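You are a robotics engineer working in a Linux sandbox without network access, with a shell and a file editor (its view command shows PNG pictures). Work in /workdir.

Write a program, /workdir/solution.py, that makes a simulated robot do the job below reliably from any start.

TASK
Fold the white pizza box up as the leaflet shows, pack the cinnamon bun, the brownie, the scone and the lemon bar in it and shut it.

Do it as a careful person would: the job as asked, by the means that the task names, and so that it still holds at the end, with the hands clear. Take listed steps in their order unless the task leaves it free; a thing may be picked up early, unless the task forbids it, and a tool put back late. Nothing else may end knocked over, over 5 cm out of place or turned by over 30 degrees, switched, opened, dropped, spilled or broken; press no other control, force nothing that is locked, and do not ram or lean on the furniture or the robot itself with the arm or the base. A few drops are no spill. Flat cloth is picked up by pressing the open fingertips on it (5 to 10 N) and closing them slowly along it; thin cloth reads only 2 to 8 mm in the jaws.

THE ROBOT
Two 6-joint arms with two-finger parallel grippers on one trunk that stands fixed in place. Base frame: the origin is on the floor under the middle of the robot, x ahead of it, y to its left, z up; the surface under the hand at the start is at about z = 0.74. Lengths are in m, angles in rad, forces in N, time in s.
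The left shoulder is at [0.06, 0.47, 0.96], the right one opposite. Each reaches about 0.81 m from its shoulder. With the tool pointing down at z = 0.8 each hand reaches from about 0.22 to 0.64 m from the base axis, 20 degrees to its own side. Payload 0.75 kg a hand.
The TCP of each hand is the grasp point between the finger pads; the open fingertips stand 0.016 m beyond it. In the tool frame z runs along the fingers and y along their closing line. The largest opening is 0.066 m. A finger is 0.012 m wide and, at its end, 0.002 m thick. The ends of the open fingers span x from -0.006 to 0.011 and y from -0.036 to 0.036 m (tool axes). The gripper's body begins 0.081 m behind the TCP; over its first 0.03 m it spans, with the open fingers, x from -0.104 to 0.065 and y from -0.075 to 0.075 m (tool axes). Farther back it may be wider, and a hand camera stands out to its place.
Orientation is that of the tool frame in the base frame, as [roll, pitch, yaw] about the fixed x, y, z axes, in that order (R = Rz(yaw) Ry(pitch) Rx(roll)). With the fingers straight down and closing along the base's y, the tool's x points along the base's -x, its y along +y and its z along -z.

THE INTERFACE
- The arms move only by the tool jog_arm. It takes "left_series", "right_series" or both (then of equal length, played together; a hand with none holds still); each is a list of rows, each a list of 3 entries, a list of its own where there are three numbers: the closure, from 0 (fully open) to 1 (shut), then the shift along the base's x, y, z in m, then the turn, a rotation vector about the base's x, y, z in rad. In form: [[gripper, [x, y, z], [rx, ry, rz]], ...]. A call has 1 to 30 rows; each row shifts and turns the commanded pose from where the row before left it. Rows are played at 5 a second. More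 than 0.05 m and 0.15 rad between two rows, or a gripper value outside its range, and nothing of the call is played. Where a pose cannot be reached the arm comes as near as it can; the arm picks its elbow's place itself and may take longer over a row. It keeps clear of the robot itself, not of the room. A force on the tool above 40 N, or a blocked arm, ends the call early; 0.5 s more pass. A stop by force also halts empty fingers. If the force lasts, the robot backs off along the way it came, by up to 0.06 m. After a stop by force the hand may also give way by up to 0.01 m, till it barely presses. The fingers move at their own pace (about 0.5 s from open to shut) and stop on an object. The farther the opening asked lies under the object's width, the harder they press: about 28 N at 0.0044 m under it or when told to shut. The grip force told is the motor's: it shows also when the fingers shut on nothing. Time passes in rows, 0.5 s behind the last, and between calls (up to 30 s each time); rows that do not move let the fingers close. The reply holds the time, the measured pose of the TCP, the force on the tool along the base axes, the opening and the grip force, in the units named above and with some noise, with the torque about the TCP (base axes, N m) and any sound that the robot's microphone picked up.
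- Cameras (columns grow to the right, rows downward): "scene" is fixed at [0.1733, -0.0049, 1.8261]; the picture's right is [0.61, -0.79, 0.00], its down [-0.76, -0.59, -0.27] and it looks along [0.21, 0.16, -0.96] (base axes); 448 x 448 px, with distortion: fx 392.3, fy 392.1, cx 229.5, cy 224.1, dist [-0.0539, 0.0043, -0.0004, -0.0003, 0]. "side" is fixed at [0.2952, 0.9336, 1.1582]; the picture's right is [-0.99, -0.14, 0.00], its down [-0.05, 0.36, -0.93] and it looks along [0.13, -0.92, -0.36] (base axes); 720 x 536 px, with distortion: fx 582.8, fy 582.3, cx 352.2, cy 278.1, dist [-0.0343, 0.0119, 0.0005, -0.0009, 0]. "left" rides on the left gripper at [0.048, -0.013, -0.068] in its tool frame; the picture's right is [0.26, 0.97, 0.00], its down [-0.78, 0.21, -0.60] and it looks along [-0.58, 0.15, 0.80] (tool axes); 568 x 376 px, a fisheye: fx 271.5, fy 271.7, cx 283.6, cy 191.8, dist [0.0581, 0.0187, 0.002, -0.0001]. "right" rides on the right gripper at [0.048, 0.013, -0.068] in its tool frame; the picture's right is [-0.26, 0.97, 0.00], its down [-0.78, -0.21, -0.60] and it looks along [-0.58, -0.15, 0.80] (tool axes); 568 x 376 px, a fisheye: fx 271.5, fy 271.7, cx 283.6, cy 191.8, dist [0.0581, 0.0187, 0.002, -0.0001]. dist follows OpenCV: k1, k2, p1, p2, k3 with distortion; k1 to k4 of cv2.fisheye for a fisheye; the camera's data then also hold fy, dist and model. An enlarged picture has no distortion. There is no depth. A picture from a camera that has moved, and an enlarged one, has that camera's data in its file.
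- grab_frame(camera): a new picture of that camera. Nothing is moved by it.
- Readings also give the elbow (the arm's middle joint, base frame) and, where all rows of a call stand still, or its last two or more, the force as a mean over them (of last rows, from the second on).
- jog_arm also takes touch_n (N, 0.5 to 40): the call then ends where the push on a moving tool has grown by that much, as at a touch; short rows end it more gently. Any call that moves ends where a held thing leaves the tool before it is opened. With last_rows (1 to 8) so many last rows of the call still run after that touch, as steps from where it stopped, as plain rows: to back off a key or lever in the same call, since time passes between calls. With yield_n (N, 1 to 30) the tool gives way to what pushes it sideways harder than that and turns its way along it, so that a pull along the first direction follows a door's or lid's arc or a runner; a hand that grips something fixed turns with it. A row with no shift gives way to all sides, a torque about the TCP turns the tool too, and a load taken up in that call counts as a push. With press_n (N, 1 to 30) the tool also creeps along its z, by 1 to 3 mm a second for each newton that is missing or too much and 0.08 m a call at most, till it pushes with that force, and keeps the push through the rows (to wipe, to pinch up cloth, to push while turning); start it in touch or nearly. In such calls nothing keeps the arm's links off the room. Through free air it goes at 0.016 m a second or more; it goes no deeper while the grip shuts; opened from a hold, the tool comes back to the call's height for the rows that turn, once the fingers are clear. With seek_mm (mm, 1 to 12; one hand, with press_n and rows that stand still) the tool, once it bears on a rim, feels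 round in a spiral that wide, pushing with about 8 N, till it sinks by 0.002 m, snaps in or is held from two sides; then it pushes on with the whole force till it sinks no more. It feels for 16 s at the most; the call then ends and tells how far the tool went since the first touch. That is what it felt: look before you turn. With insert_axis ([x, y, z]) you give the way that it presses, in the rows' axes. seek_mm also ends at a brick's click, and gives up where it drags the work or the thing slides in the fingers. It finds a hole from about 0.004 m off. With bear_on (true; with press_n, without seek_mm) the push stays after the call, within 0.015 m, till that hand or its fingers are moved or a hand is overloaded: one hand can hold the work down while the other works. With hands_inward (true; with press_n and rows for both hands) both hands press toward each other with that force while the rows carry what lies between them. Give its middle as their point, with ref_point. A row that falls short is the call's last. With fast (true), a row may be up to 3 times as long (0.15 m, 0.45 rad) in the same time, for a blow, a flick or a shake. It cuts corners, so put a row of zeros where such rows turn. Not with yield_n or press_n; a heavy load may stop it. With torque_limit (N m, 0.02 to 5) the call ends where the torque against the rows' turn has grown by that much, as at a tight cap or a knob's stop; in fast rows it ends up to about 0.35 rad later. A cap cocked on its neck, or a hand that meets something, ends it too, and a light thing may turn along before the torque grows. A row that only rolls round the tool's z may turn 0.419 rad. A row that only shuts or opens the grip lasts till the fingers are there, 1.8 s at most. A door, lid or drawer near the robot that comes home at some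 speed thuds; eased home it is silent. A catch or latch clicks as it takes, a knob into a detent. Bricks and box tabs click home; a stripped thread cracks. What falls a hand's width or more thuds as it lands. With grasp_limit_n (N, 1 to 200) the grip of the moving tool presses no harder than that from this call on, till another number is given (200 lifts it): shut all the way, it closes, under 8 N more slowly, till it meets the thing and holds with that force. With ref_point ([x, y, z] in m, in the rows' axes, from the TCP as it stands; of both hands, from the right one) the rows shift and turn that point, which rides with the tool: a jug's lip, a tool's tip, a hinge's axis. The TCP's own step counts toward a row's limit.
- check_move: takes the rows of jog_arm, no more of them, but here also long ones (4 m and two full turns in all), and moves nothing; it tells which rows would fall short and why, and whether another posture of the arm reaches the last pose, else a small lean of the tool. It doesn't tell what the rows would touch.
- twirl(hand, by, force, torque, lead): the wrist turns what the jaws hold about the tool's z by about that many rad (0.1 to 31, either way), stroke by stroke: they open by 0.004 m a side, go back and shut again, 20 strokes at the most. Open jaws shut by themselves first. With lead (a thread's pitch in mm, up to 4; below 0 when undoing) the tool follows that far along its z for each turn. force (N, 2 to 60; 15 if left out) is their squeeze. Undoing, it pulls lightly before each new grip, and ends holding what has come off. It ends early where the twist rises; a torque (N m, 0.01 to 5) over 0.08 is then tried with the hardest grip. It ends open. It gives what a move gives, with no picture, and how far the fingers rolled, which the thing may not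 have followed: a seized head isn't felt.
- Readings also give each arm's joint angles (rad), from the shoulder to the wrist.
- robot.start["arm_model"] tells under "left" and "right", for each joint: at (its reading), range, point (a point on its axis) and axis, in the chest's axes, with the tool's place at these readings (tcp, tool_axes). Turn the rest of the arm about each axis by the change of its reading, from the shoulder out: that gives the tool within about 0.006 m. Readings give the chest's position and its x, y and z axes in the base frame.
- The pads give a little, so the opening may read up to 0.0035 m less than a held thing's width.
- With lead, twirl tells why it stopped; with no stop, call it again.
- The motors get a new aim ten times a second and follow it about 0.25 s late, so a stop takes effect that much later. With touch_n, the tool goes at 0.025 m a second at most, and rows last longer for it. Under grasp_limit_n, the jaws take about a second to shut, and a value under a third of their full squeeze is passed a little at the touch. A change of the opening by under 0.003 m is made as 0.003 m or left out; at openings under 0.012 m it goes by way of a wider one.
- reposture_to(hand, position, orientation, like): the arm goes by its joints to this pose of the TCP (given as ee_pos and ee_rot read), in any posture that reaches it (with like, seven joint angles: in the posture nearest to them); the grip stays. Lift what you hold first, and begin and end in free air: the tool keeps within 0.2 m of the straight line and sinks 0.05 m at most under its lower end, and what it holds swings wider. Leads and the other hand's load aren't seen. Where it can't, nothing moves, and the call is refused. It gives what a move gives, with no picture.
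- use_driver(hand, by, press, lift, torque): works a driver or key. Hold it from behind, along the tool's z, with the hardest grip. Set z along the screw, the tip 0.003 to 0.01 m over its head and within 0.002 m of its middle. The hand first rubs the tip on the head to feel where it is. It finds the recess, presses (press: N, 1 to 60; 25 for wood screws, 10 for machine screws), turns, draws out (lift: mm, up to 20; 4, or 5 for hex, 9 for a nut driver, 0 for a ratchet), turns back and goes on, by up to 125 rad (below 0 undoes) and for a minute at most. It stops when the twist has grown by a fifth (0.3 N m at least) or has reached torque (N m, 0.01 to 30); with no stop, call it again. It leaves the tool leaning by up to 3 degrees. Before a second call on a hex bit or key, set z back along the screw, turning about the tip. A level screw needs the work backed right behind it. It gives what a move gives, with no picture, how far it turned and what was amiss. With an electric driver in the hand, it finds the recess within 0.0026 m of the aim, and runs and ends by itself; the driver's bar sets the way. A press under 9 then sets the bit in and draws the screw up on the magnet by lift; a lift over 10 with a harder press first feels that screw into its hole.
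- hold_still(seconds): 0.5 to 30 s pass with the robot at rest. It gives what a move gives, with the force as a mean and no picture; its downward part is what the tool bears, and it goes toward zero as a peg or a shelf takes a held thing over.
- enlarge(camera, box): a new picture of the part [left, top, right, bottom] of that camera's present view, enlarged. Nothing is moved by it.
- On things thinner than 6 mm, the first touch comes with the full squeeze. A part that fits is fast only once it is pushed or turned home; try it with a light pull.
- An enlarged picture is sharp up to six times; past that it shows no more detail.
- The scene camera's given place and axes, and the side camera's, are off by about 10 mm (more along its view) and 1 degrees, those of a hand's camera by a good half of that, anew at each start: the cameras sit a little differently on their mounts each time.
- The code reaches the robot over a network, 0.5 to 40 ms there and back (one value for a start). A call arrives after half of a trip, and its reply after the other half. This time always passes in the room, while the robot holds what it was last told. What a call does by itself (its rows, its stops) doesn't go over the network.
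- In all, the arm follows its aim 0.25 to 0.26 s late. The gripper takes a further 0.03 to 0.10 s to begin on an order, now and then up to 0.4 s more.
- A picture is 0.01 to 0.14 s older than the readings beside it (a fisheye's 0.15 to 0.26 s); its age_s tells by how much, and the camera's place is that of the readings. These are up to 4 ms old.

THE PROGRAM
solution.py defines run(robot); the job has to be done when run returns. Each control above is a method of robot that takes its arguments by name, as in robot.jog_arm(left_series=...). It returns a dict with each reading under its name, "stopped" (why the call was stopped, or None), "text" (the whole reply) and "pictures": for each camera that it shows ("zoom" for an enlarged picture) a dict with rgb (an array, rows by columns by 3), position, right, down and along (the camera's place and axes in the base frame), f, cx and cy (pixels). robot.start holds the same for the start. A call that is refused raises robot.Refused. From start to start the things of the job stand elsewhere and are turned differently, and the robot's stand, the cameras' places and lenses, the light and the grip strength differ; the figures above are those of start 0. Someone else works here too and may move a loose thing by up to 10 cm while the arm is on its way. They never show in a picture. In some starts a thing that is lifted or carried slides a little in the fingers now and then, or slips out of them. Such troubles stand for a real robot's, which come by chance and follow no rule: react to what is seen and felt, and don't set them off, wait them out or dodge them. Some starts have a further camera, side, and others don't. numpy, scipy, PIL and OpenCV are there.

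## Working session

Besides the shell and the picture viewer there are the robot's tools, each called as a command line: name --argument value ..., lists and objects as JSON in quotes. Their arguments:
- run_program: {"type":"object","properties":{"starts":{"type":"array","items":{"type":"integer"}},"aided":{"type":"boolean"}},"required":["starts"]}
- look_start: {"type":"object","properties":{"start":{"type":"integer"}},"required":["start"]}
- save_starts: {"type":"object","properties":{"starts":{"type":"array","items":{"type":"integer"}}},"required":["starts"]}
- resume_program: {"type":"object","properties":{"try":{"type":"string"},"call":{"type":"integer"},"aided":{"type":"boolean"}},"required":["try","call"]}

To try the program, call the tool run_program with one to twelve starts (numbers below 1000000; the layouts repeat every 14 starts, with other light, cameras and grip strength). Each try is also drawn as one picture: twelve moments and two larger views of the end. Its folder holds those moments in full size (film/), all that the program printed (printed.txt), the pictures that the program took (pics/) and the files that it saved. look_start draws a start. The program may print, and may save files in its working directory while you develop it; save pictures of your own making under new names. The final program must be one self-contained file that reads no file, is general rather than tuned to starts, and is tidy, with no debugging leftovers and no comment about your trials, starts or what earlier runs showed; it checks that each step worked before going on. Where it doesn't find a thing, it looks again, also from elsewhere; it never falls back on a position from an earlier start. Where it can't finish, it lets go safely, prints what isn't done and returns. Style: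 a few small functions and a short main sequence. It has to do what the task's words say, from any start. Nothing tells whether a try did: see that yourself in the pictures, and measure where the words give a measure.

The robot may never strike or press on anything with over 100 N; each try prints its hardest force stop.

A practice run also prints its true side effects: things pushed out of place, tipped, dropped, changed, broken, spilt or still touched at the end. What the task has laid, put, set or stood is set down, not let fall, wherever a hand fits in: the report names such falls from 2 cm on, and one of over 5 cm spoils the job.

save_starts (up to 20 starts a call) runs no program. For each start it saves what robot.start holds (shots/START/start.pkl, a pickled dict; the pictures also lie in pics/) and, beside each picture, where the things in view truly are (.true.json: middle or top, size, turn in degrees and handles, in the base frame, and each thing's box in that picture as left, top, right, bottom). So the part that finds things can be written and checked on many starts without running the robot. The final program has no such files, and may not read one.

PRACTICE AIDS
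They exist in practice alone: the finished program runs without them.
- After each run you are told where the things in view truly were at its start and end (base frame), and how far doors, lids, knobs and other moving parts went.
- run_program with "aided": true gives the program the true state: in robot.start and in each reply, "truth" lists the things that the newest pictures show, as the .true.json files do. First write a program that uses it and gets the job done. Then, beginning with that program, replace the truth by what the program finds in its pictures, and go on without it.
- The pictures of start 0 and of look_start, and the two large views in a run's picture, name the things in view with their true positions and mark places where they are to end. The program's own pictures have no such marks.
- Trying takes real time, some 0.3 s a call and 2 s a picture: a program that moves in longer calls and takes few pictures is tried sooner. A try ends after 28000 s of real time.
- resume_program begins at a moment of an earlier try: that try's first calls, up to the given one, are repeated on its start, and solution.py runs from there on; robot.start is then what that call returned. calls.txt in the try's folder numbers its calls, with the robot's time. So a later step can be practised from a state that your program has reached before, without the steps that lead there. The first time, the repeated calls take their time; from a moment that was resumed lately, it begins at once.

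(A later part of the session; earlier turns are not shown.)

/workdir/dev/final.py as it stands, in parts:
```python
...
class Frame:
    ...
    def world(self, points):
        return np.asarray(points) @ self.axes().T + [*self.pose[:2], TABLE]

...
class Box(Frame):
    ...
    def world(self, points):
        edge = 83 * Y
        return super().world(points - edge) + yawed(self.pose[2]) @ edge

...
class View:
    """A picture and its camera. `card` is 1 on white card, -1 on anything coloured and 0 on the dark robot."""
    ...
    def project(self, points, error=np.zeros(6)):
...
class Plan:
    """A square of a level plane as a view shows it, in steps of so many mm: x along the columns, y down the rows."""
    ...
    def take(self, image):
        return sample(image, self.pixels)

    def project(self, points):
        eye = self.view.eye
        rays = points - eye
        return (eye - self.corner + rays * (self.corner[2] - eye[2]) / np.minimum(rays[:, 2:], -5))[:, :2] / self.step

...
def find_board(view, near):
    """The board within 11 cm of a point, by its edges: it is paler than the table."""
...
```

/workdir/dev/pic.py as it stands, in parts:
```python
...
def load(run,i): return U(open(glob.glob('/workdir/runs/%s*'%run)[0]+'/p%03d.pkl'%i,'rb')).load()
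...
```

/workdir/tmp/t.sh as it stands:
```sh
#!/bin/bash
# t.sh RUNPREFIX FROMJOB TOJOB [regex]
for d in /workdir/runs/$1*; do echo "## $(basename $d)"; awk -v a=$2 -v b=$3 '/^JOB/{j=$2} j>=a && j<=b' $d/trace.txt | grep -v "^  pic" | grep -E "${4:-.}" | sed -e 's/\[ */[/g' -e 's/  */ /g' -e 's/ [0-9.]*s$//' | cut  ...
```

View /workdir/runs/069_start66/film.png

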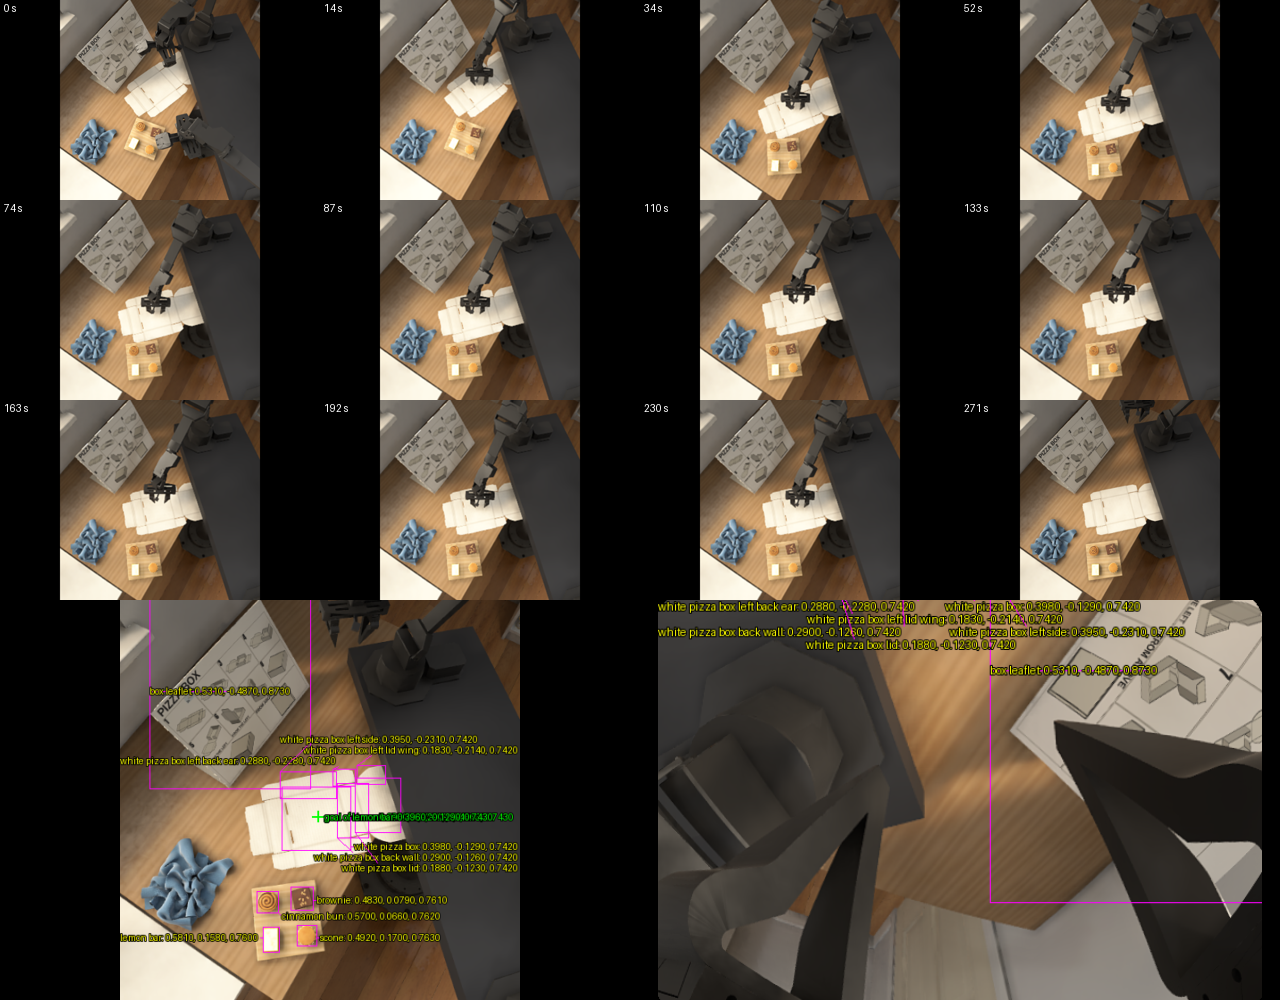

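```bash
cd /workdir && cat > tmp/a.py <<'EOF'
import sys; sys.path.append('dev'); import pic,numpy as np, final as S, pickle
np.set_printoptions(linewidth=220,suppress=True,precision=1)
d=pic.load('069_start66',4); v=S.View(d['p']); v.eye,v.axes=d['scene']
b=S.find_board(v,np.array([508,16.])); print(b.pose)
plan=S.Plan(v,[508,16,750],240,1); import cv2
im=np.clip(plan.take(v.rgb)[...,::-1],0,255).astype('u1').copy(); cv2.polylines(im,[plan.project(b.world(88*S.SQUARE+10*S.Z)).astype('i4')],True,(0,0,255)); cv2.imwrite('tmp/m.png',im)
EOF
python3 tmp/a.py; tmp/t.sh 069_start54 8 9 | cut -c1-150 | head -32; tmp/t.sh 069_start54 1 2 'L[0-9]|!!|slide:94' | cut -c1-150 | head -40
```

```text
[508.   16.   55.5]
## 069_start54
JOB 8 fold the far front ear call 200
c201 351s slide:934 | l e[-4 1 2] F[5 -6 0] o45.8 | r e[-3 0 -1] F[3 2 0] o45.8
 L51 [385.5 -151.7 2.6] moved [0.1 -0.2 0. ] mis 0.02 err [0.5 0.3 -0.4]
c203 353s slide:937 | l e[-3 -1 0] F[0 1 -2] o45.8 | r e[-5 -1 -2] F[-1 -1 -2] o45.8
c204 354s feel:913 | l e[-6 2 0] F[3 -5 -20] o45.5 | r e[-7 -3 -1] F[6 5 -24] o45.1
c205 356s slide:942 | l e[-1 -3 0] F[2 -1 -8] o45.7 | r e[3 -8 0] F[2 5 -22] o45.7
c206 357s feel:913 | l e[0 -3 0] F[2 -2 -9] o45.7 | r e[4 -7 0] F[2 6 -21] o45.7
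c207 358s slide:942 | l e[-1 -1 0] F[1 0 -7] o45.8 | r e[7 -7 0] F[-5 1 -18] o45.7
c208 360s slide:943 | l e[0 -1 0] F[-1 0 2] o45.8 | r e[5 0 2] F[-1 0 3] o45.8
 L52 [388.5 -109.2 4.3] moved [12.5 -6.2 2.3] mis 0.02 err [0.5 0.8 0.3]
c210 362s slide:934 | l e[1 1 0] F[3 -6 0] o45.8 | r e[2 1 0] F[4 3 0] o45.8
 L53 [388.8 -109.4 4.2] moved [0.3 -0.2 -0.1] mis 0.01 err [0.8 0.6 0.2]
c212 364s slide:937 | l e[-2 1 -1] F[2 1 -2] o45.8 | r e[-2 -1 -2] F[-1 -1 -2] o45.8
c213 365s feel:913 | l e[-3 6 0] F[2 -8 -25] o45.6 | r e[-4 -4 0] F[7 4 -23] o45.0
c214 367s slide:942 | l e[1 2 1] F[2 -2 -7] o45.6 | r e[3 -6 0] F[-1 3 -6] o45.8
c215 368s slide:943 | l e[2 -2 3] F[0 -2 3] o45.8 | r e[3 -2 0] F[0 0 3] o45.8
 L54 [384.3 -106.8 3.6] moved [8.3 -3.8 1.6] mis 0.01 err [0.3 0.2 -0.4]
c217 370s slide:934 | l e[0 -1 2] F[3 -6 -1] o45.8 | r e[-2 2 -1] F[5 3 0] o45.8
 L55 [384.5 -106.9 3.6] moved [0.2 -0.1 -0. ] mis 0.01 err [0.5 0.1 -0.4]
c219 372s slide:937 | l e[-1 0 -1] F[-1 1 -1] o45.8 | r e[-3 0 -1] F[0 -1 -1] o45.8
c220 373s feel:913 | l e[-3 4 0] F[3 -7 -24] o45.7 | r e[-5 -2 0] F[4 4 -23] o45.2
c221 375s slide:942 | l e[0 0 1] F[3 0 -6] o45.7 | r e[3 -5 1] F[3 4 -6] o45.6
c222 376s slide:943 | l e[2 -1 3] F[1 -1 3] o45.8 | r e[2 -1 4] F[0 -1 3] o45.8
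 L56 [384. -106. 3.3] moved [8. -3. 1.3] mis 0.02 err [-0. 1. 0.3]
c224 379s fold_ear:1113 | l e[3 1 3] F[7 -5 -1] o54.8 | r e[0 2 2] F[5 3 -1] o45.8
 L57 [384. -105.9 3.3] moved [0. 0.1 -0. ] mis 0.01 err [-0. 1.1 0.3]
c226 382s fold_ear:1115 | r e[-4 -3 0] F[4 5 -31] o45.5
c227 383s fold_ear:1117 | l e[0 1 -1] F[2 -3 -2] o39.8
c228 386s fold_ear:1119 | l e[-1 -4 6] F[4 -6 -2] o25.0
c229 391s fold_ear:1120 | l e[0 -5 6] F[1 -3 -2] o25.0 | r e[-4 -3 0] F[4 4 -30] o45.4
c230 392s fold_ear:1122 | l e[-3 0 -2] F[-5 6 3] o25.0
## 069_start54
 L3 [353.2 -157.7 -26.4] moved [0.3 0.3 -0. ] mis 0.01 err [21.2 3.3 0.6]
 L6 [352.5 -158.3 -26.3] moved [-0.7 -0.5 0.1] mis 0.01 err [20.5 2.7 0.7]
c16 18s slide:942 | l e[1 -4 0] F[-3 1 -9] o46.1 | r e[-1 -2 0] F[-1 1 -18] o45.8
c18 20s slide:942 | l e[1 -1 0] F[-1 0 -7] o45.8 | r e[-2 -2 0] F[3 5 -19] o45.7
c20 22s slide:942 | l e[2 -1 0] F[-2 3 -7] o45.7 | r e[-3 -1 0] F[2 1 -16] o45.8
c21 24s slide:943 | l e[2 -2 2] F[2 0 3] o46.0 | r e[0 3 0] F[-1 -1 3] o46.0
 L7 [381.4 -146.5 -13.2] moved [-18.6 -2.5 -11.8] mis 0.01 err [21.4 3.5 0.8]
 L8 [381.1 -146.5 -13.2] moved [-0.3 -0. 0. ] mis 0.03 err [21.1 3.5 0.8]
c29 32s slide:942 | l e[5 3 0] F[-7 6 -4] o46.2 | r e[-1 -1 0] F[1 1 -17] o45.8
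c31 34s slide:942 | l e[5 3 1] F[-4 5 -5] o46.3 | r e[0 -3 0] F[-1 3 -15] o46.1
c32 36s slide:943 | l e[4 0 4] F[-1 1 3] o46.0 | r e[2 1 4] F[-1 0 3] o46.0
 L9 [390.6 -145.6 -3.8] moved [-9.4 -1.6 -8.8] mis 0.03 err [20.6 3.4 0.2]
 L10 [390.7 -146. -3.9] moved [0.1 -0.5 -0.1] mis 0.06 err [20.7 3. 0.1]
c38 43s slide:942 | l e[5 2 0] F[1 -2 -7] o46.4 | r e[0 -1 0] F[1 1 -16] o45.7
c39 44s slide:943 | l e[2 2 2] F[0 1 4] o46.0 | r e[2 0 0] F[-1 0 4] o46.0
 L11 [397.8 -143.9 0.1] moved [-2.2 0.1 -4.9] mis 0.03 err [20.8 4.1 1.1]
 L12 [397.8 -143.8 0.1] moved [-0.1 0.1 0. ] mis 0.01 err [20.8 4.2 1.1]
 L13 [389.1 -125.6 1.3] moved [-8.6 18.3 1.2] mis 0.35 err [12.1 22.4 2.3]
 L14 [379. -119.8 -0. ] moved [-18.8 24. -0.1] mis 0.36 err [2. 28.2 1. ]
 L15 [378.2 -115.3 -0.2] moved [-19.5 28.5 -0.3] mis 0.42 err [1.2 32.7 0.8]
 L16 [374.1 -128.1 0. ] moved [-23.6 15.7 -0.1] mis 0.39 err [-2.9 19.9 1. ]
 L17 [372.9 -95.2 1. ] moved [-24.8 48.6 0.9] mis 0.39 err [-4.1 52.8 2. ]
 L18 [454.7 -213.7 34.1] moved [56.9 -69.8 34. ] mis 0.51 err [77.7 -65.7 35.1]
 L19 [384.6 -151.9 0. ] moved [-13.2 -8. -0.1] mis 0.13 err [7.6 -3.9 1. ]
 L20 [371.7 -143.3 -1.4] moved [-26.1 0.6 -1.5] mis 0.27 err [-5.3 4.7 -0.4]
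 L21 [379.4 -153.5 -1.1] moved [-18.3 -9.6 -1.2] mis 0.12 err [2.4 -5.5 -0.1]
 L22 [382.5 -152.2 0. ] moved [-15.2 -8.3 -0.1] mis 0.16 err [5.5 -4.2 1. ]
 L23 [379.5 -133.8 -2.8] moved [-18.2 10. -2.9] mis 0.09 err [2.5 14.2 -1.8]
 L24 [374.8 -139.6 -2.1] moved [-22.9 4.2 -2.2] mis 0.12 err [-2.2 8.4 -1.1]
 L25 [376.6 -131. -1.8] moved [-21.2 12.9 -1.9] mis 0.08 err [-0.4 17. -0.8]
 L26 [383.3 -143.1 -2.3] moved [-14.4 0.7 -2.4] mis 0.12 err [6.3 4.9 -1.3]
 L27 [378.7 -133.5 -1.7] moved [-19. 10.3 -1.8] mis 0.15 err [1.7 14.5 -0.7]
 L28 [382.5 -150. -2.6] moved [-15.3 -6.2 -2.7] mis 0.09 err [5.5 -2. -1.6]
 L29 [375.7 -161.1 -3.3] moved [-22. -17.3 -3.4] mis 0.10 err [-1.3 -13.1 -2.3]
 L30 [386.7 -150.3 -2.4] moved [-11. -6.4 -2.5] mis 0.12 err [9.7 -2.3 -1.4]
 L31 [388.3 -147.4 -2.3] moved [-9.4 -3.6 -2.4] mis 0.08 err [11.3 0.6 -1.3]
 L32 [394.3 -140.5 -2.7] moved [-3.5 3.3 -2.8] mis 0.22 err [17.3 7.5 -1.7]
 L33 [398.1 -143.9 0. ] moved [0.3 -0. -0.1] mis 0.01 err [21.1 4.1 1. ]
```

View /workdir/tmp/m.png

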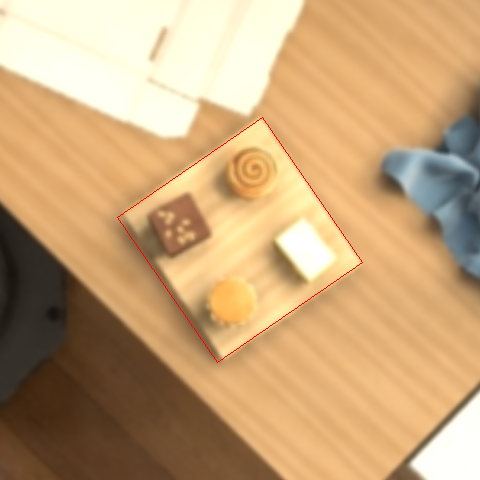

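```bash
cd /workdir && wc -l src/*.py && cat src/a_base.py src/b_box.py
```

```text
   68 src/a_base.py
  121 src/b_box.py
  226 src/c_vision.py
  240 src/d_arms.py
  187 src/e_bot.py
  535 src/f_steps.py
  205 src/g_end.py
 1582 total
"""Fold the pizza box, pack the four pastries and shut the lid.

Lengths are in mm and forces in N. Angles are in degrees, except joint angles and rotation vectors.
In the box's own frame X runs across the tray, Y towards its front wall and Z up from the table.
"""
import re
from dataclasses import dataclass, field, replace

import cv2
import numpy as np
from scipy.optimize import differential_evolution, least_squares
from scipy.spatial.transform import Rotation

TABLE = 740.0
BOARD, BOARD_HALF = 10.0, 88.0
SQUARE = np.array([(1, 1, 0), (1, -1, 0), (-1, -1, 0), (-1, 1, 0)])
X, Y, Z = np.eye(3)


class Failed(Exception):
    """A step did not work and trying again did not help."""


def sin(degrees):
    return np.sin(np.radians(degrees))


def cos(degrees):
    return np.cos(np.radians(degrees))


def unit(vector):
    return np.asarray(vector, float) / np.linalg.norm(vector)


def wrap(angle, period=360):
    return (angle + period / 2) % period - period / 2


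def bearing(vector):
    return np.degrees(np.arctan2(vector[1], vector[0]))


def turn(vector):
    """The matrix of a rotation vector."""
    return cv2.Rodrigues(np.asarray(vector, float))[0]


def turn_vector(matrix):
    return Rotation.from_matrix(matrix).as_rotvec()


def yawed(degrees):
    return turn(np.radians(degrees) * Z)


def tool_axes(along, closing):
    """The tool frame with these directions of the fingers and of their closing line."""
    along = unit(along)
    closing = unit(closing - along * np.dot(closing, along))
    return np.c_[np.cross(closing, along), closing, along]


def leaning(x, y, closing=X):
    """Fingers down, but with their tips ahead towards X and Y by these angles."""
    return tool_axes([sin(x) / cos(x), sin(y) / cos(y), -1], closing)


# ---------------------------------------------------------------- the box

CARD = 3.0
NEAR, FAR = -1, 1
FRONT, BACK = 1, -1


def named(kind, side, end=None):
    return ' '.join([{NEAR: 'near', FAR: 'far'}[side]] + ([{FRONT: 'front', BACK: 'back'}[end]] if end else []) + [kind])


def blank_panels():
    """Each panel of the flat blank: its parent, its hinge's offset, its outward direction and its outline."""
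    def mirrored(*half):
        return np.array([*half, *[(-x, y) for x, y in half[::-1]]])

    panels = {
        'floor': (None, 0, Y, mirrored((76.6, 81.6), (76.6, -81.6))),
        'front': ('floor', 81.6, Y, mirrored((78.1, 132.6), (78.1, 81.6))),
        'rim': ('front', 132.6, Y, mirrored((73.7, 139.4), (73.7, 132.6))),
        'inner': ('rim', 139.4, Y, mirrored((24, 187.9), (27, 190.9), (57, 190.9), (60, 187.9), (70.9, 187.9),
                                            (73.7, 139.4))),
        'back': ('floor', 81.6, -Y, mirrored((76.6, -81.6), (76.6, -132.4))),
        'lid': ('back', 132.4, -Y, mirrored((72.4, -132.4), (72.4, -285))),
        'flap': ('lid', 285, -Y, mirrored((67.7, -285), (55.5, -329.4)))}
    wall = np.array([(76.6, 78.2), (127.6, 78.2), (127.6, -78.2), (76.6, -78.2)])
    ear = np.array([(79.7, 137.5), (115.6, 137.5), (125.7, 117.3), (125.7, 78.2), (79.7, 78.2)])
    wing = np.array([(72.4, -139.3), (80, -141.1), (88.5, -146.4), (96, -154.5), (105.5, -168.3), (115.1, -186.6),
                     (115.1, -263.3), (72.4, -280.1)])[::-1]
    for side in (NEAR, FAR):
        panels[named('side', side)] = ('floor', 76.6, side * X, (wall * (side, 1))[::side])
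        panels[named('wing', side)] = ('lid', 72.2, side * X, (wing * (side, 1))[::-side])
        for end in (FRONT, BACK):
            panels[named('ear', side, end)] = (named('side', side), 78.2, end * Y, (ear * (side, end))[::side * end])
    return panels


PANELS = blank_panels()


def on_blank(point):
    return any(cv2.pointPolygonTest(outline.astype('f4'), tuple(point), False) >= 0 for *_, outline in PANELS.values())


def edges_of(outline):
    """Start, run and outward normal of each edge of an outline."""
    run = np.roll(outline, -1, 0) - outline
    return outline, run, run[:, ::-1] * (-1, 1) / np.linalg.norm(run, axis=1)[:, None]


def blank_border():
    """Points along the upper edge of the flat blank's border, and their outward normals."""
    points, normals = [], []
    for *_, outline in PANELS.values():
        for start, run, normal in zip(*edges_of(outline)):
            length = np.linalg.norm(run)
            for point in [start + run * u / length for u in np.arange(3, length - 2, 4)]:
                if not any(on_blank(point + gap * normal) for gap in (1, 4, 8)):
                    points.append([*point, CARD])
                    normals.append([*normal, 0])
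    return np.array(points), np.array(normals)


BORDER, BORDER_NORMALS = blank_border()
CUT_EDGES = {name: [k for k, (start, run, normal) in enumerate(zip(*edges_of(outline)))
                    if not on_blank(start + run / 2 + 0.8 * normal)] for name, (*_, outline) in PANELS.items()}


class Frame:
    """Where a thing stands on the table: x, y and yaw."""

    def __init__(self, pose):
        self.pose = np.array(pose, float)

    def axes(self):
        return yawed(self.pose[2])

    def world(self, points):
        return np.asarray(points) @ self.axes().T + [*self.pose[:2], TABLE]

    def local(self, points):
        return (points - self.world([0, 0, 0])) @ self.axes()


class Box(Frame):
    """The box: its pose, how far it is tipped over its front edge and how its creases are bent."""

    def __init__(self, pose):
        super().__init__(pose)
        self.tip = 0.0
        self.angle = dict.fromkeys(PANELS, 0.0)

    def altered(self, pose=None, **angles):
        other = Box(self.pose if pose is None else pose)
        other.tip = angles.pop('tip', self.tip)
        other.angle = {**self.angle, **angles}
        return other

    def axes(self):
        return yawed(self.pose[2]) @ turn(-np.radians(self.tip) * X)

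    def world(self, points):
        edge = 83 * Y
        return super().world(points - edge) + yawed(self.pose[2]) @ edge

    def frames(self):
        """For each panel, the rotation and shift that take the flat blank's points into the box's frame."""
        frames = {'floor': (np.eye(3), np.zeros(3))}
        for name, (parent, offset, out, _) in PANELS.items():
            if parent:
                hinge = offset * out + CARD / 2 * Z
                bend = turn(np.radians(self.angle[name]) * np.array([out[1], -out[0], 0]))
                rotation, shift = frames[parent]
                frames[name] = rotation @ bend, rotation @ (hinge - bend @ hinge) + shift
        return frames

    def on(self, panel, point):
        rotation, shift = self.frames()[panel]
        return rotation @ point + shift
```

```bash
cd /workdir && cat src/d_arms.py src/e_bot.py
```

```text
# ---------------------------------------------------------------- the arms

HANDS = ('left', 'right')
UPPER_ARM, FOREARM, HAND = np.hypot(59.55, 300), 300, 199.7
CROOK = np.arctan2(59.55, 300)
TOOL_ON_WRIST = turn(np.pi / 2 * Y)
JOINT_RANGE = np.array([[-3.05, -1.815, 0.42, -3.05, -1.83, -3.05], [3.05, 1.2217, 3.1, 3.05, 2.199, 3.05]])
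JOINT_FRICTION = np.array([3, 14, 11, 4, 3, 7]) * 1e-3  # rad by which a joint trails
JOINT_STIFFNESS = np.array([80, 220, 200, 65, 100, 30]) * 1e3  # N mm per rad
JOINT_SAG = np.array([0, 2.7, 2.5, 15, 11, 0]) * 1e-6  # rad per N mm of the arm's own weight
FULL_OPENING = 66


@dataclass
class Aim:
    """Where a fingertip (-1 or 1, or 0 for midway between them) is to be, and the force that it is to exert."""
    point: np.ndarray
    axes: np.ndarray
    opening: float = 0
    finger: float = 0
    force: np.ndarray = field(default_factory=lambda: np.zeros(3))

    def lever(self):
        return self.axes @ [4, self.finger * self.opening / 2, 16]

    def tcp(self):
        return self.point - self.lever()

    def toward(self, other, share):
        blend = {name: getattr(self, name) + share * (getattr(other, name) - getattr(self, name))
                 for name in ('point', 'opening', 'finger', 'force')}
        return Aim(axes=turn(share * turn_vector(other.axes @ self.axes.T)) @ self.axes, **blend)

    def moved(self, shift):
        return Aim(self.point + shift, self.axes, self.opening, self.finger)


def aim(box, point, axes, opening=0, finger=0, force=(0, 0, 0)):
    """An aim given in the box's frame. Its height is that of the fingertip's lowest corner."""
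    corner = 5.5 * abs(axes[2, 0]) + 1.5 * abs(axes[2, 1])
    return Aim(box.world(point + corner * Z), box.axes() @ axes, opening, finger, yawed(box.pose[2]) @ force)


class Arm:
    """One arm's kinematics. `errors` are its joints' offsets, its shoulder's shift and turn, and its camera's."""

    def __init__(self, name, reply):
        self.name, self.side = name, 1 if name == 'left' else -1
        self.shoulder = np.array([60, 470 * self.side, 960.0])
        self.signs = np.array([-1, 1, 1, -1, 1, -1]) if name == 'left' else np.ones(6)
        self.errors, self.heading = np.zeros(18), np.zeros(6)
        self.read(reply)
        self.restart(self.joints, self.opening)

    def read(self, reply):
        self.joints = np.delete(reply[self.name + '_joint angles'], 2) * self.signs
        self.opening = 1000 * reply[self.name + '_opening']
        self.load = np.r_[reply[self.name + '_contact_force'], 1000 * np.array(reply[self.name + '_torque'])]

    def restart(self, commanded, opening):
        """Go on from where the arm is, with these joint angles as the robot's last command."""
        self.commanded, self.wanted, self.sent = self.chain(commanded)[:2], self.joints, self.joints
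        tcp, axes = self.tool(self.joints)
        self.aim = Aim(tcp + axes @ [4, 0, 16], axes, opening)

    def chain(self, joints):
        """The nominal TCP and tool axes, and a point on each joint's axis and its direction."""
        waist = turn(joints[0] * Z)
        elbow = self.shoulder + waist @ turn((joints[1] + CROOK) * Y) @ Z * UPPER_ARM
        forearm = waist @ turn((joints[1] + joints[2] - np.pi / 2) * Y)
        wrist = elbow + forearm[:, 0] * FOREARM
        bent = forearm @ turn(joints[3] * X) @ turn(joints[4] * Y)
        axes = bent @ turn(joints[5] * X) @ TOOL_ON_WRIST
        return (wrist + axes[:, 2] * HAND, axes, np.array([self.shoulder, self.shoulder, elbow, wrist, wrist, wrist]),
                np.array([Z, waist[:, 1], waist[:, 1], forearm[:, 0], bent[:, 1], bent[:, 0]]))

    def tool(self, joints):
        """The true TCP and tool axes at these readings."""
        tcp, axes, *_ = self.chain(joints + self.errors[:6])
        lean = turn(self.errors[9:12])
        return self.shoulder + self.errors[6:9] + lean @ (tcp - self.shoulder), lean @ axes

    def camera(self, joints, eye, axes):
        """The true place and axes of the hand's camera, from those that are given at these readings."""
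        (given_tcp, given, *_), (tcp, true) = self.chain(joints), self.tool(joints)
        return (tcp + true @ (given.T @ (eye - given_tcp) + self.errors[12:15]),
                true @ turn(self.errors[15:]) @ given.T @ axes)

    def solve(self, goal):
        """The joint readings that meet the aim, or None."""
        lean = turn(self.errors[9:12])
        axes = lean.T @ goal.axes
        wrist = lean.T @ (goal.tcp() - self.shoulder - self.errors[6:9]) - axes[:, 2] * HAND
        span = np.linalg.norm(wrist)
        if not 50 < span < UPPER_ARM + FOREARM:
            return None
        waist = np.arctan2(wrist[1], wrist[0])
        lift = np.arccos(wrist[2] / span) - np.arccos((UPPER_ARM ** 2 + span ** 2 - FOREARM ** 2) / (2 * UPPER_ARM * span)) - CROOK
        elbow = np.arccos((span ** 2 - UPPER_ARM ** 2 - FOREARM ** 2) / (2 * UPPER_ARM * FOREARM)) + CROOK
        rest = (turn(waist * Z) @ turn((lift + elbow - np.pi / 2) * Y)).T @ axes @ TOOL_ON_WRIST.T
        joints = np.array([waist, lift, elbow, np.arctan2(rest[1, 0], -rest[2, 0]), np.arccos(np.clip(rest[0, 0], -1, 1)),
                           np.arctan2(rest[0, 1], rest[0, 2])]) - self.errors[:6]
        return joints if (joints > JOINT_RANGE[0]).all() and (joints < JOINT_RANGE[1]).all() else None

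    def reaches(self, *goals):
        return all(self.solve(goal) is not None for goal in goals)

    def give(self, joints, force, torque):
        """How far the joints give way under a load at the TCP, and under the arm's own weight."""
        tcp, axes, points, lines = self.chain(joints)
        masses = [(points[1] + points[2]) / 2, (points[2] + points[3]) / 2, points[3] + axes @ [-20, 0, 100]]
        weight = sum(np.cross(lines, mass - points)[:, 2] * (np.arange(6) < borne) * newtons
                     for mass, borne, newtons in zip(masses, (2, 4, 6), (7.85, 8.83, 8.34)))
        return (np.cross(lines, tcp - points) @ force + lines @ torque) / JOINT_STIFFNESS, JOINT_SAG * weight

    def command(self, joints, goal):
        """The pose to ask for, so that in spite of friction and sag the arm comes to these joint angles."""
        push, sag = self.give(joints, goal.force, np.cross(goal.lever(), goal.force))
        self.heading = np.clip(self.heading + (joints + push - self.sent) / 0.001, -1, 1)
        self.wanted, self.sent, self.aim = joints, joints + push, goal
        return self.chain(self.sent + sag + JOINT_FRICTION * self.heading)[:2]

    def command_after_stop(self):
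        """A stop changes the robot's command to the one that keeps the arm where it is."""
        return self.joints + self.give(self.joints, np.zeros(3), np.zeros(3))[1]

    def lag(self):
        """Where the fingertip is, from where it should be."""
        tcp, axes = self.tool(self.joints)
        return tcp + replace(self.aim, axes=axes).lever() - self.aim.point

    def aside(self):
        return Aim(np.array([240, 450 * self.side, TABLE + 290]), leaning(6, 0), self.aim.opening)


class Arms:
    """Moves both arms through aims."""

    def __init__(self, robot):
        self.robot = robot
        self.arms = {hand: Arm(hand, robot.start) for hand in HANDS}
        self.left, self.right = self.arms.values()

    def call(self, control, **arguments):
        reply = getattr(self.robot, control)(**arguments)
        if 'left_opening' in reply:
            for arm in self.arms.values():
                arm.read(reply)
        return reply

    def wait(self, seconds):
        self.call('hold_still', seconds=seconds)

    def joints_for(self, hand, goal):
        joints = self.arms[hand].solve(goal)
        if joints is None:
            raise Failed(f'the {hand} hand cannot reach {goal.point.round()}')
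        return joints

    def reposture(self, hand, goal):
        """Go by the robot's own planning; afterwards its command is known exactly."""
        arm, joints = self.arms[hand], self.joints_for(hand, goal)
        tcp, axes, *_ = arm.chain(joints)
        self.call('reposture_to', hand=hand, position=(tcp / 1000).tolist(), like=np.insert(joints * arm.signs, 2, 0).tolist(),
                  orientation=Rotation.from_matrix(axes).as_euler('xyz').tolist())
        arm.restart(joints, arm.aim.opening)

    def rows_to(self, poses):
        """The rows that take each hand's command to its next pose."""
        moves = {hand: (tcp - self.arms[hand].commanded[0], turn_vector(axes @ self.arms[hand].commanded[1].T))
                 for hand, (tcp, axes, _) in poses.items()}
        count = 1 + int(max(max(np.linalg.norm(shift) / 49, np.linalg.norm(spin) / 0.147) for shift, spin in moves.values()))
        row = {}
        for hand, (shift, spin) in moves.items():
            *self.arms[hand].commanded, opening = poses[hand]
            row[hand + '_series'] = [float(np.clip(1 - opening / FULL_OPENING, 0, 1)),
                                     (shift / count / 1000).tolist(), (spin / count).tolist()]
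        return [row] * count

    def play(self, steps, grip=None, carrying=False):
        """Send the steps. Card that leaves the fingers only interrupts them; any other stop is a failure."""
        poses = [{hand: (*self.arms[hand].command(joints, goal), goal.opening) for hand, (joints, goal) in step.items()}
                 for step in steps]
        while poses:
            rows, done = [], []
            while len(set(done)) < len(poses) and len(rows) < 26:
                rows += self.rows_to(poses[len(set(done))])
                done += [len(set(done))] * (len(rows) - len(done))
            series = {key: [row[key] for row in rows] for key in rows[0]}
            reply = self.call('jog_arm', **series, **({'grasp_limit_n': grip} if grip else {}))
            if not reply['stopped']:
                poses = poses[done[-1] + 1:]
                continue
            idle = {hand: (*arm.commanded, arm.aim.opening) for hand, arm in self.arms.items()}
            row = re.search(r'row (\d+)', reply['text'])
            self.wait(1)
            for arm in self.arms.values():
                arm.commanded = arm.chain(arm.command_after_stop())[:2]
            if carrying or 'left the tool' not in reply['stopped'] or not row:
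                for arm in self.arms.values():
                    arm.restart(arm.command_after_stop(), arm.aim.opening)
                raise Failed(reply['stopped'])
            poses = [{**idle, **pose} for pose in poses[done[min(int(row[1]), len(done)) - 1]:]]

    def go(self, speed=100, spin=0.7, grip=None, carrying=False, **ways):
        """Move the named hands together, straight from aim to aim, at up to these mm/s and rad/s."""
        ways = {hand: way if isinstance(way, list) else [way] for hand, way in ways.items()}
        steps, starts = [], {hand: self.arms[hand].aim for hand in ways}
        for k in range(max(map(len, ways.values()))):
            ends = {hand: way[min(k, len(way) - 1)] for hand, way in ways.items()}
            count = int(np.ceil(max(max(5 * np.linalg.norm(end.tcp() - start.tcp()) / speed,
                                        5 * np.linalg.norm(turn_vector(end.axes @ start.axes.T)) / spin,
                                        abs(end.opening - start.opening) / 22, np.linalg.norm(end.force - start.force) / 5, 0.5)
                                    for start, end in zip(starts.values(), ends.values()))))
            for share in np.arange(1, count + 1) / count:
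                goals = {hand: starts[hand].toward(end, share) for hand, end in ends.items()}
                steps.append({hand: (self.joints_for(hand, goal), goal) for hand, goal in goals.items()})
            starts = ends
        self.play(steps, grip, carrying)

    def swing(self, **goals):
        """Move the named hands through free air, evenly in each joint."""
        ways = {hand: (self.arms[hand].wanted, self.joints_for(hand, goal)) for hand, goal in goals.items()}
        count = 2 + int(max(max(np.abs(end - start).max() / 0.12,
                                np.linalg.norm(goals[hand].tcp() - self.arms[hand].aim.tcp()) / 40)
                            for hand, (start, end) in ways.items()))
        self.play([{hand: (start + share * (end - start), goals[hand]) for hand, (start, end) in ways.items()}
                   for share in np.arange(1, count + 1) / count])

    def rise(self, *hands, height=80):
        """Stop pushing and go straight up to at least this height over the table."""
        now = {hand: self.arms[hand].aim for hand in hands}
        self.go(150, **{hand: [at.moved(0), at.moved(max(0, TABLE + height - at.point[2]) * Z)] for hand, at in now.items()})

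    def step_aside(self, *hands):
        self.swing(**{hand: self.arms[hand].aside() for hand in hands})
        for hand in hands:
            self.reposture(hand, self.arms[hand].aside())


# ---------------------------------------------------------------- finding things and calibrating

SHOTS = {  # fingertips in the blank's frame, lean towards X and Y, direction of the closing line
    'left': [((60, 150, 100), 10, -15, -60), ((50, 260, 120), 15, -10, -30), ((0, 320, 140), 0, 0, 0),
             ((0, 190, 100), 0, -10, 0), ((-20, 120, 90), -10, -30, 0), ((-60, 250, 110), -10, -10, 35),
             ((-70, 140, 100), 12, 0, 90), ((-60, 130, 110), 0, -27, 90), ((-30, 110, 110), 0, -20, 140),
             ((0, 80, 100), 0, -40, 180)],
    'right': [((70, -20, 100), -7, 10, 0), ((0, 40, 110), 0, 15, 0), ((-70, -20, 100), 7, 0, 0),
              ((0, -150, 100), 0, 15, 0), ((20, -200, 110), 30, 0, -20), ((0, -150, 120), 0, 45, 0),
              ((-50, -40, 120), 0, 40, 90), ((-70, -220, 110), 0, 15, 90), ((-20, -230, 110), -25, 0, 130),
              ((0, -260, 110), 0, 0, 170)]}


class Bot(Arms):
    """The arms, the scene camera and what is known of the box and of what stands around it."""

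    def __init__(self, robot):
        super().__init__(robot)
        self.scene = View(robot.start['pictures']['scene'])
        self.box = Box([400, -50, 0])
        self.board = self.board_home = self.on_table = self.map = None

    def aim(self, *arguments, **more):
        return aim(self.box, *arguments, **more)

    def scene_view(self, centre=None, size=0):
        """A picture of the scene camera: all of it, or enlarged to about this size around a point."""
        if centre is None:
            picture = self.call('grab_frame', camera='scene')['pictures']['scene']
        else:
            limits = np.array(self.scene.rgb.shape[1::-1])
            half = np.minimum(size / 2 * self.scene.lens['f'] / np.linalg.norm(centre - self.scene.eye), limits / 2)
            middle = np.clip(self.scene.project(centre), half, limits - half)
            frame = np.r_[middle - half, middle + half].astype(int).tolist()
            picture = self.call('enlarge', camera='scene', box=frame)['pictures']['zoom']
        view = View(picture)
        view.eye, view.axes = self.scene.eye, self.scene.axes
        return view

    def hand_view(self, hand):
        """A picture of a hand's camera, with its corrected place, and the place that was given."""
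        self.wait(0.5)
        view, arm = View(self.call('grab_frame', camera=hand)['pictures'][hand]), self.arms[hand]
        given = arm.joints, view.eye, view.axes
        view.eye, view.axes = arm.camera(*given)
        return view, given

    def look(self, ranges={}, slack=20, **expected):
        """Measure the box anew, and the creases that have a range given. Tells how far it had moved."""
        before = self.box = self.box.altered(**expected)
        corners = before.world([before.on('flap', [0, -329, 0]), before.on('inner', [0, 190, 0]), [0, 90, 0], [0, -90, 0]])
        middle, size = (corners.min(0) + corners.max(0)) / 2, np.linalg.norm(np.ptp(corners, axis=0)) / 2 + 170
        for search in (False, True):
            if search:
                self.box = search_box(self.scene_view(), before, 180, before.pose[2] + np.arange(-60, 61, 5))
            view = self.scene_view(middle + [*(self.box.pose - before.pose)[:2], 0], size + 110)
            plan = Plan(view, self.box.world([0, before.local(middle)[1], 0]), size, 1.2)
            self.box = fit_box(plan, self.box, ranges, slack)
            if plan.mismatch(self.box) < (0.33 if search else 0.25):
                return np.linalg.norm((self.box.pose - before.pose) * (1, 1, 2))
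        self.box = before
        raise Failed('the box does not look as it should')

    def follow(self, **expected):
        """A look in the middle of a step. Where the hands hide too much of the box, the last measure stands."""
        try:
            return self.look(**expected)
        except Failed:
            return 0

    def confirm(self):
        """A last look, with the hands about to touch the box."""
        if self.look() > 20:
            raise Failed('the box has been moved')

    def angle(self, crease):
        return self.box.angle[crease]


def find_blank(bot):
    """Clear the view, find the flat blank and correct the scene camera's height and tilt by it."""
    for hand, arm in bot.arms.items():
        bot.reposture(hand, arm.aside())
    bot.box = search_box(bot.scene_view(), Box([400, -50, 0]), 300, range(-180, 180, 5))
    middle = bot.box.world([0, -70, 0])
    view = bot.scene_view(middle, 620)
    bot.box = fit_box(Plan(view, middle, 310, 1.5), bot.box, {})
    if not view.align(bot.box, (6, 3, 2)):
        return False
    bot.scene.eye, bot.scene.axes, bot.on_table = view.eye, view.axes, bot.box.world(BORDER)
    return True


def place_camera(view, box):
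    """Correct a hand camera's place by the flat blank: roughly by its area, then by its border."""
    seen = fit_box(Plan(view, box.world([0, -70, 0]), 380, 4), box, {}, 70)
    spin = yawed(box.pose[2] - seen.pose[2])
    view.eye, view.axes = box.world([0, 0, 0]) + spin @ (view.eye - seen.world([0, 0, 0])), spin @ view.axes
    return view.align(box, (50, 25, 12, 6, 3, 2))


def fit_arms(bot, shots):
    """Fit the arms' errors, and the scene camera's place along the table, to the hand cameras' pictures."""
    spread = np.r_[25, 25, 0.02, np.tile(np.repeat([0.1, 0.1, 10, 0.02, 8, 0.015], 3), 2)]
    origin = bot.box.world([0, 0, 0])

    def misfit(scaled):
        values = scaled * spread
        bot.left.errors, bot.right.errors = values[3:].reshape(2, -1)
        spin, rows = turn(values[2] * Z), [scaled]
        for arm, given, view in shots:
            eye, axes = arm.camera(*given)
            twist = turn_vector(spin @ view.axes @ axes.T)
            shift = origin + spin @ (view.eye - origin) + [*values[:2], 0] - eye
            rows += [shift + np.cross(twist, 90 * axes[:, 2]), 100 * twist]
        return np.concatenate(rows)

    best = np.zeros(len(spread))
    for _ in range(5):
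        best = least_squares(misfit, best, loss='soft_l1', max_nfev=15).x
        residuals = np.linalg.norm(misfit(best)[len(spread):].reshape(-1, 6), axis=1)
        if residuals.max() < 1.5:
            break
        del shots[residuals.argmax()]
    x, y, spin = (best * spread)[:3]
    bot.scene.eye = origin + turn(spin * Z) @ (bot.scene.eye - origin) + [x, y, 0]
    bot.scene.axes = turn(spin * Z) @ bot.scene.axes
    bot.box.pose += [x, y, np.degrees(spin)]
    bot.on_table += [x, y, 0]
    if bot.board_home:
        bot.board_home.pose[:2] += x, y
    return residuals.max()


def calibrate(bot):
    """Look at the flat blank from many poses of each hand, to learn where the fingertips truly are."""
    bot.step_aside(*HANDS)
    bot.look()
    shots = []
    for hand, arm in bot.arms.items():
        for point, lean_x, lean_y, closing in SHOTS[hand]:
            goal = bot.aim(point, leaning(lean_x, lean_y, yawed(closing) @ X), FULL_OPENING)
            if arm.reaches(goal):
                bot.swing(**{hand: goal})
                view, given = bot.hand_view(hand)
                if place_camera(view, bot.box):
                    shots.append((arm, given, view))
        bot.step_aside(hand)
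        if sum(shot[0] is arm for shot in shots) < 5:
            return False
    return bot.look() < 2.5 and fit_arms(bot, shots) < 1.5


def find_pastries(bot, view):
    """The middle of the pastries. Look closely where the view seems to show one, till most of them are seen there."""
    for first in PASTRIES[2:] + PASTRIES[:2]:
        centre = find_pastry(view, first, [450, 50], 500, BOARD, 2.5)[1]
        close = bot.scene_view(centre, 440)
        found = [find_pastry(close, pastry, centre, 150, BOARD) for pastry in PASTRIES]
        feet = [foot for score, foot, _ in found if score > 0.6]
        if len(feet) >= 3:
            return np.mean(feet, 0)
    raise Failed('the pastries are not to be seen')


def distance_from(mask):
    """How far each pixel lies outside the mask; negative inside."""
    return cv2.distanceTransform(1 - mask, cv2.DIST_L2, 5) - cv2.distanceTransform(mask, cv2.DIST_L2, 5)


def survey(bot):
    """Map how far each spot is from the things on the table, and how far inside the part of it that they show to be there."""
    bot.step_aside(*HANDS)
    bot.look()
    plan = Plan(bot.scene_view(), [450, 0, TABLE], 700, 4)
    bot.board = find_board(plan.view, find_pastries(bot, plan.view))
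    board = bot.board.world(BOARD_HALF * SQUARE)
    bot.on_table = np.r_[bot.on_table, board]
    taken = ((plan.card > 0.3) | (plan.take(plan.view.warmth) < -0.9)) & (plan.points[..., 0] > 250)
    taken &= cv2.dilate(plan.draw(bot.box), np.ones((7, 7), 'u1')) == 0
    taken = cv2.morphologyEx(taken.astype('u1'), cv2.MORPH_OPEN, np.ones((5, 5), 'u1'))
    cv2.fillConvexPoly(taken, plan.project(board).round().astype('i4'), 1)
    lain_on = plan.project(np.r_[bot.on_table, [[550, 0, TABLE]]])
    table = cv2.fillConvexPoly(np.zeros_like(taken), cv2.convexHull(lain_on.round().astype('i4')), 1)
    bot.map = plan, distance_from(taken) * plan.step, -distance_from(table) * plan.step
```

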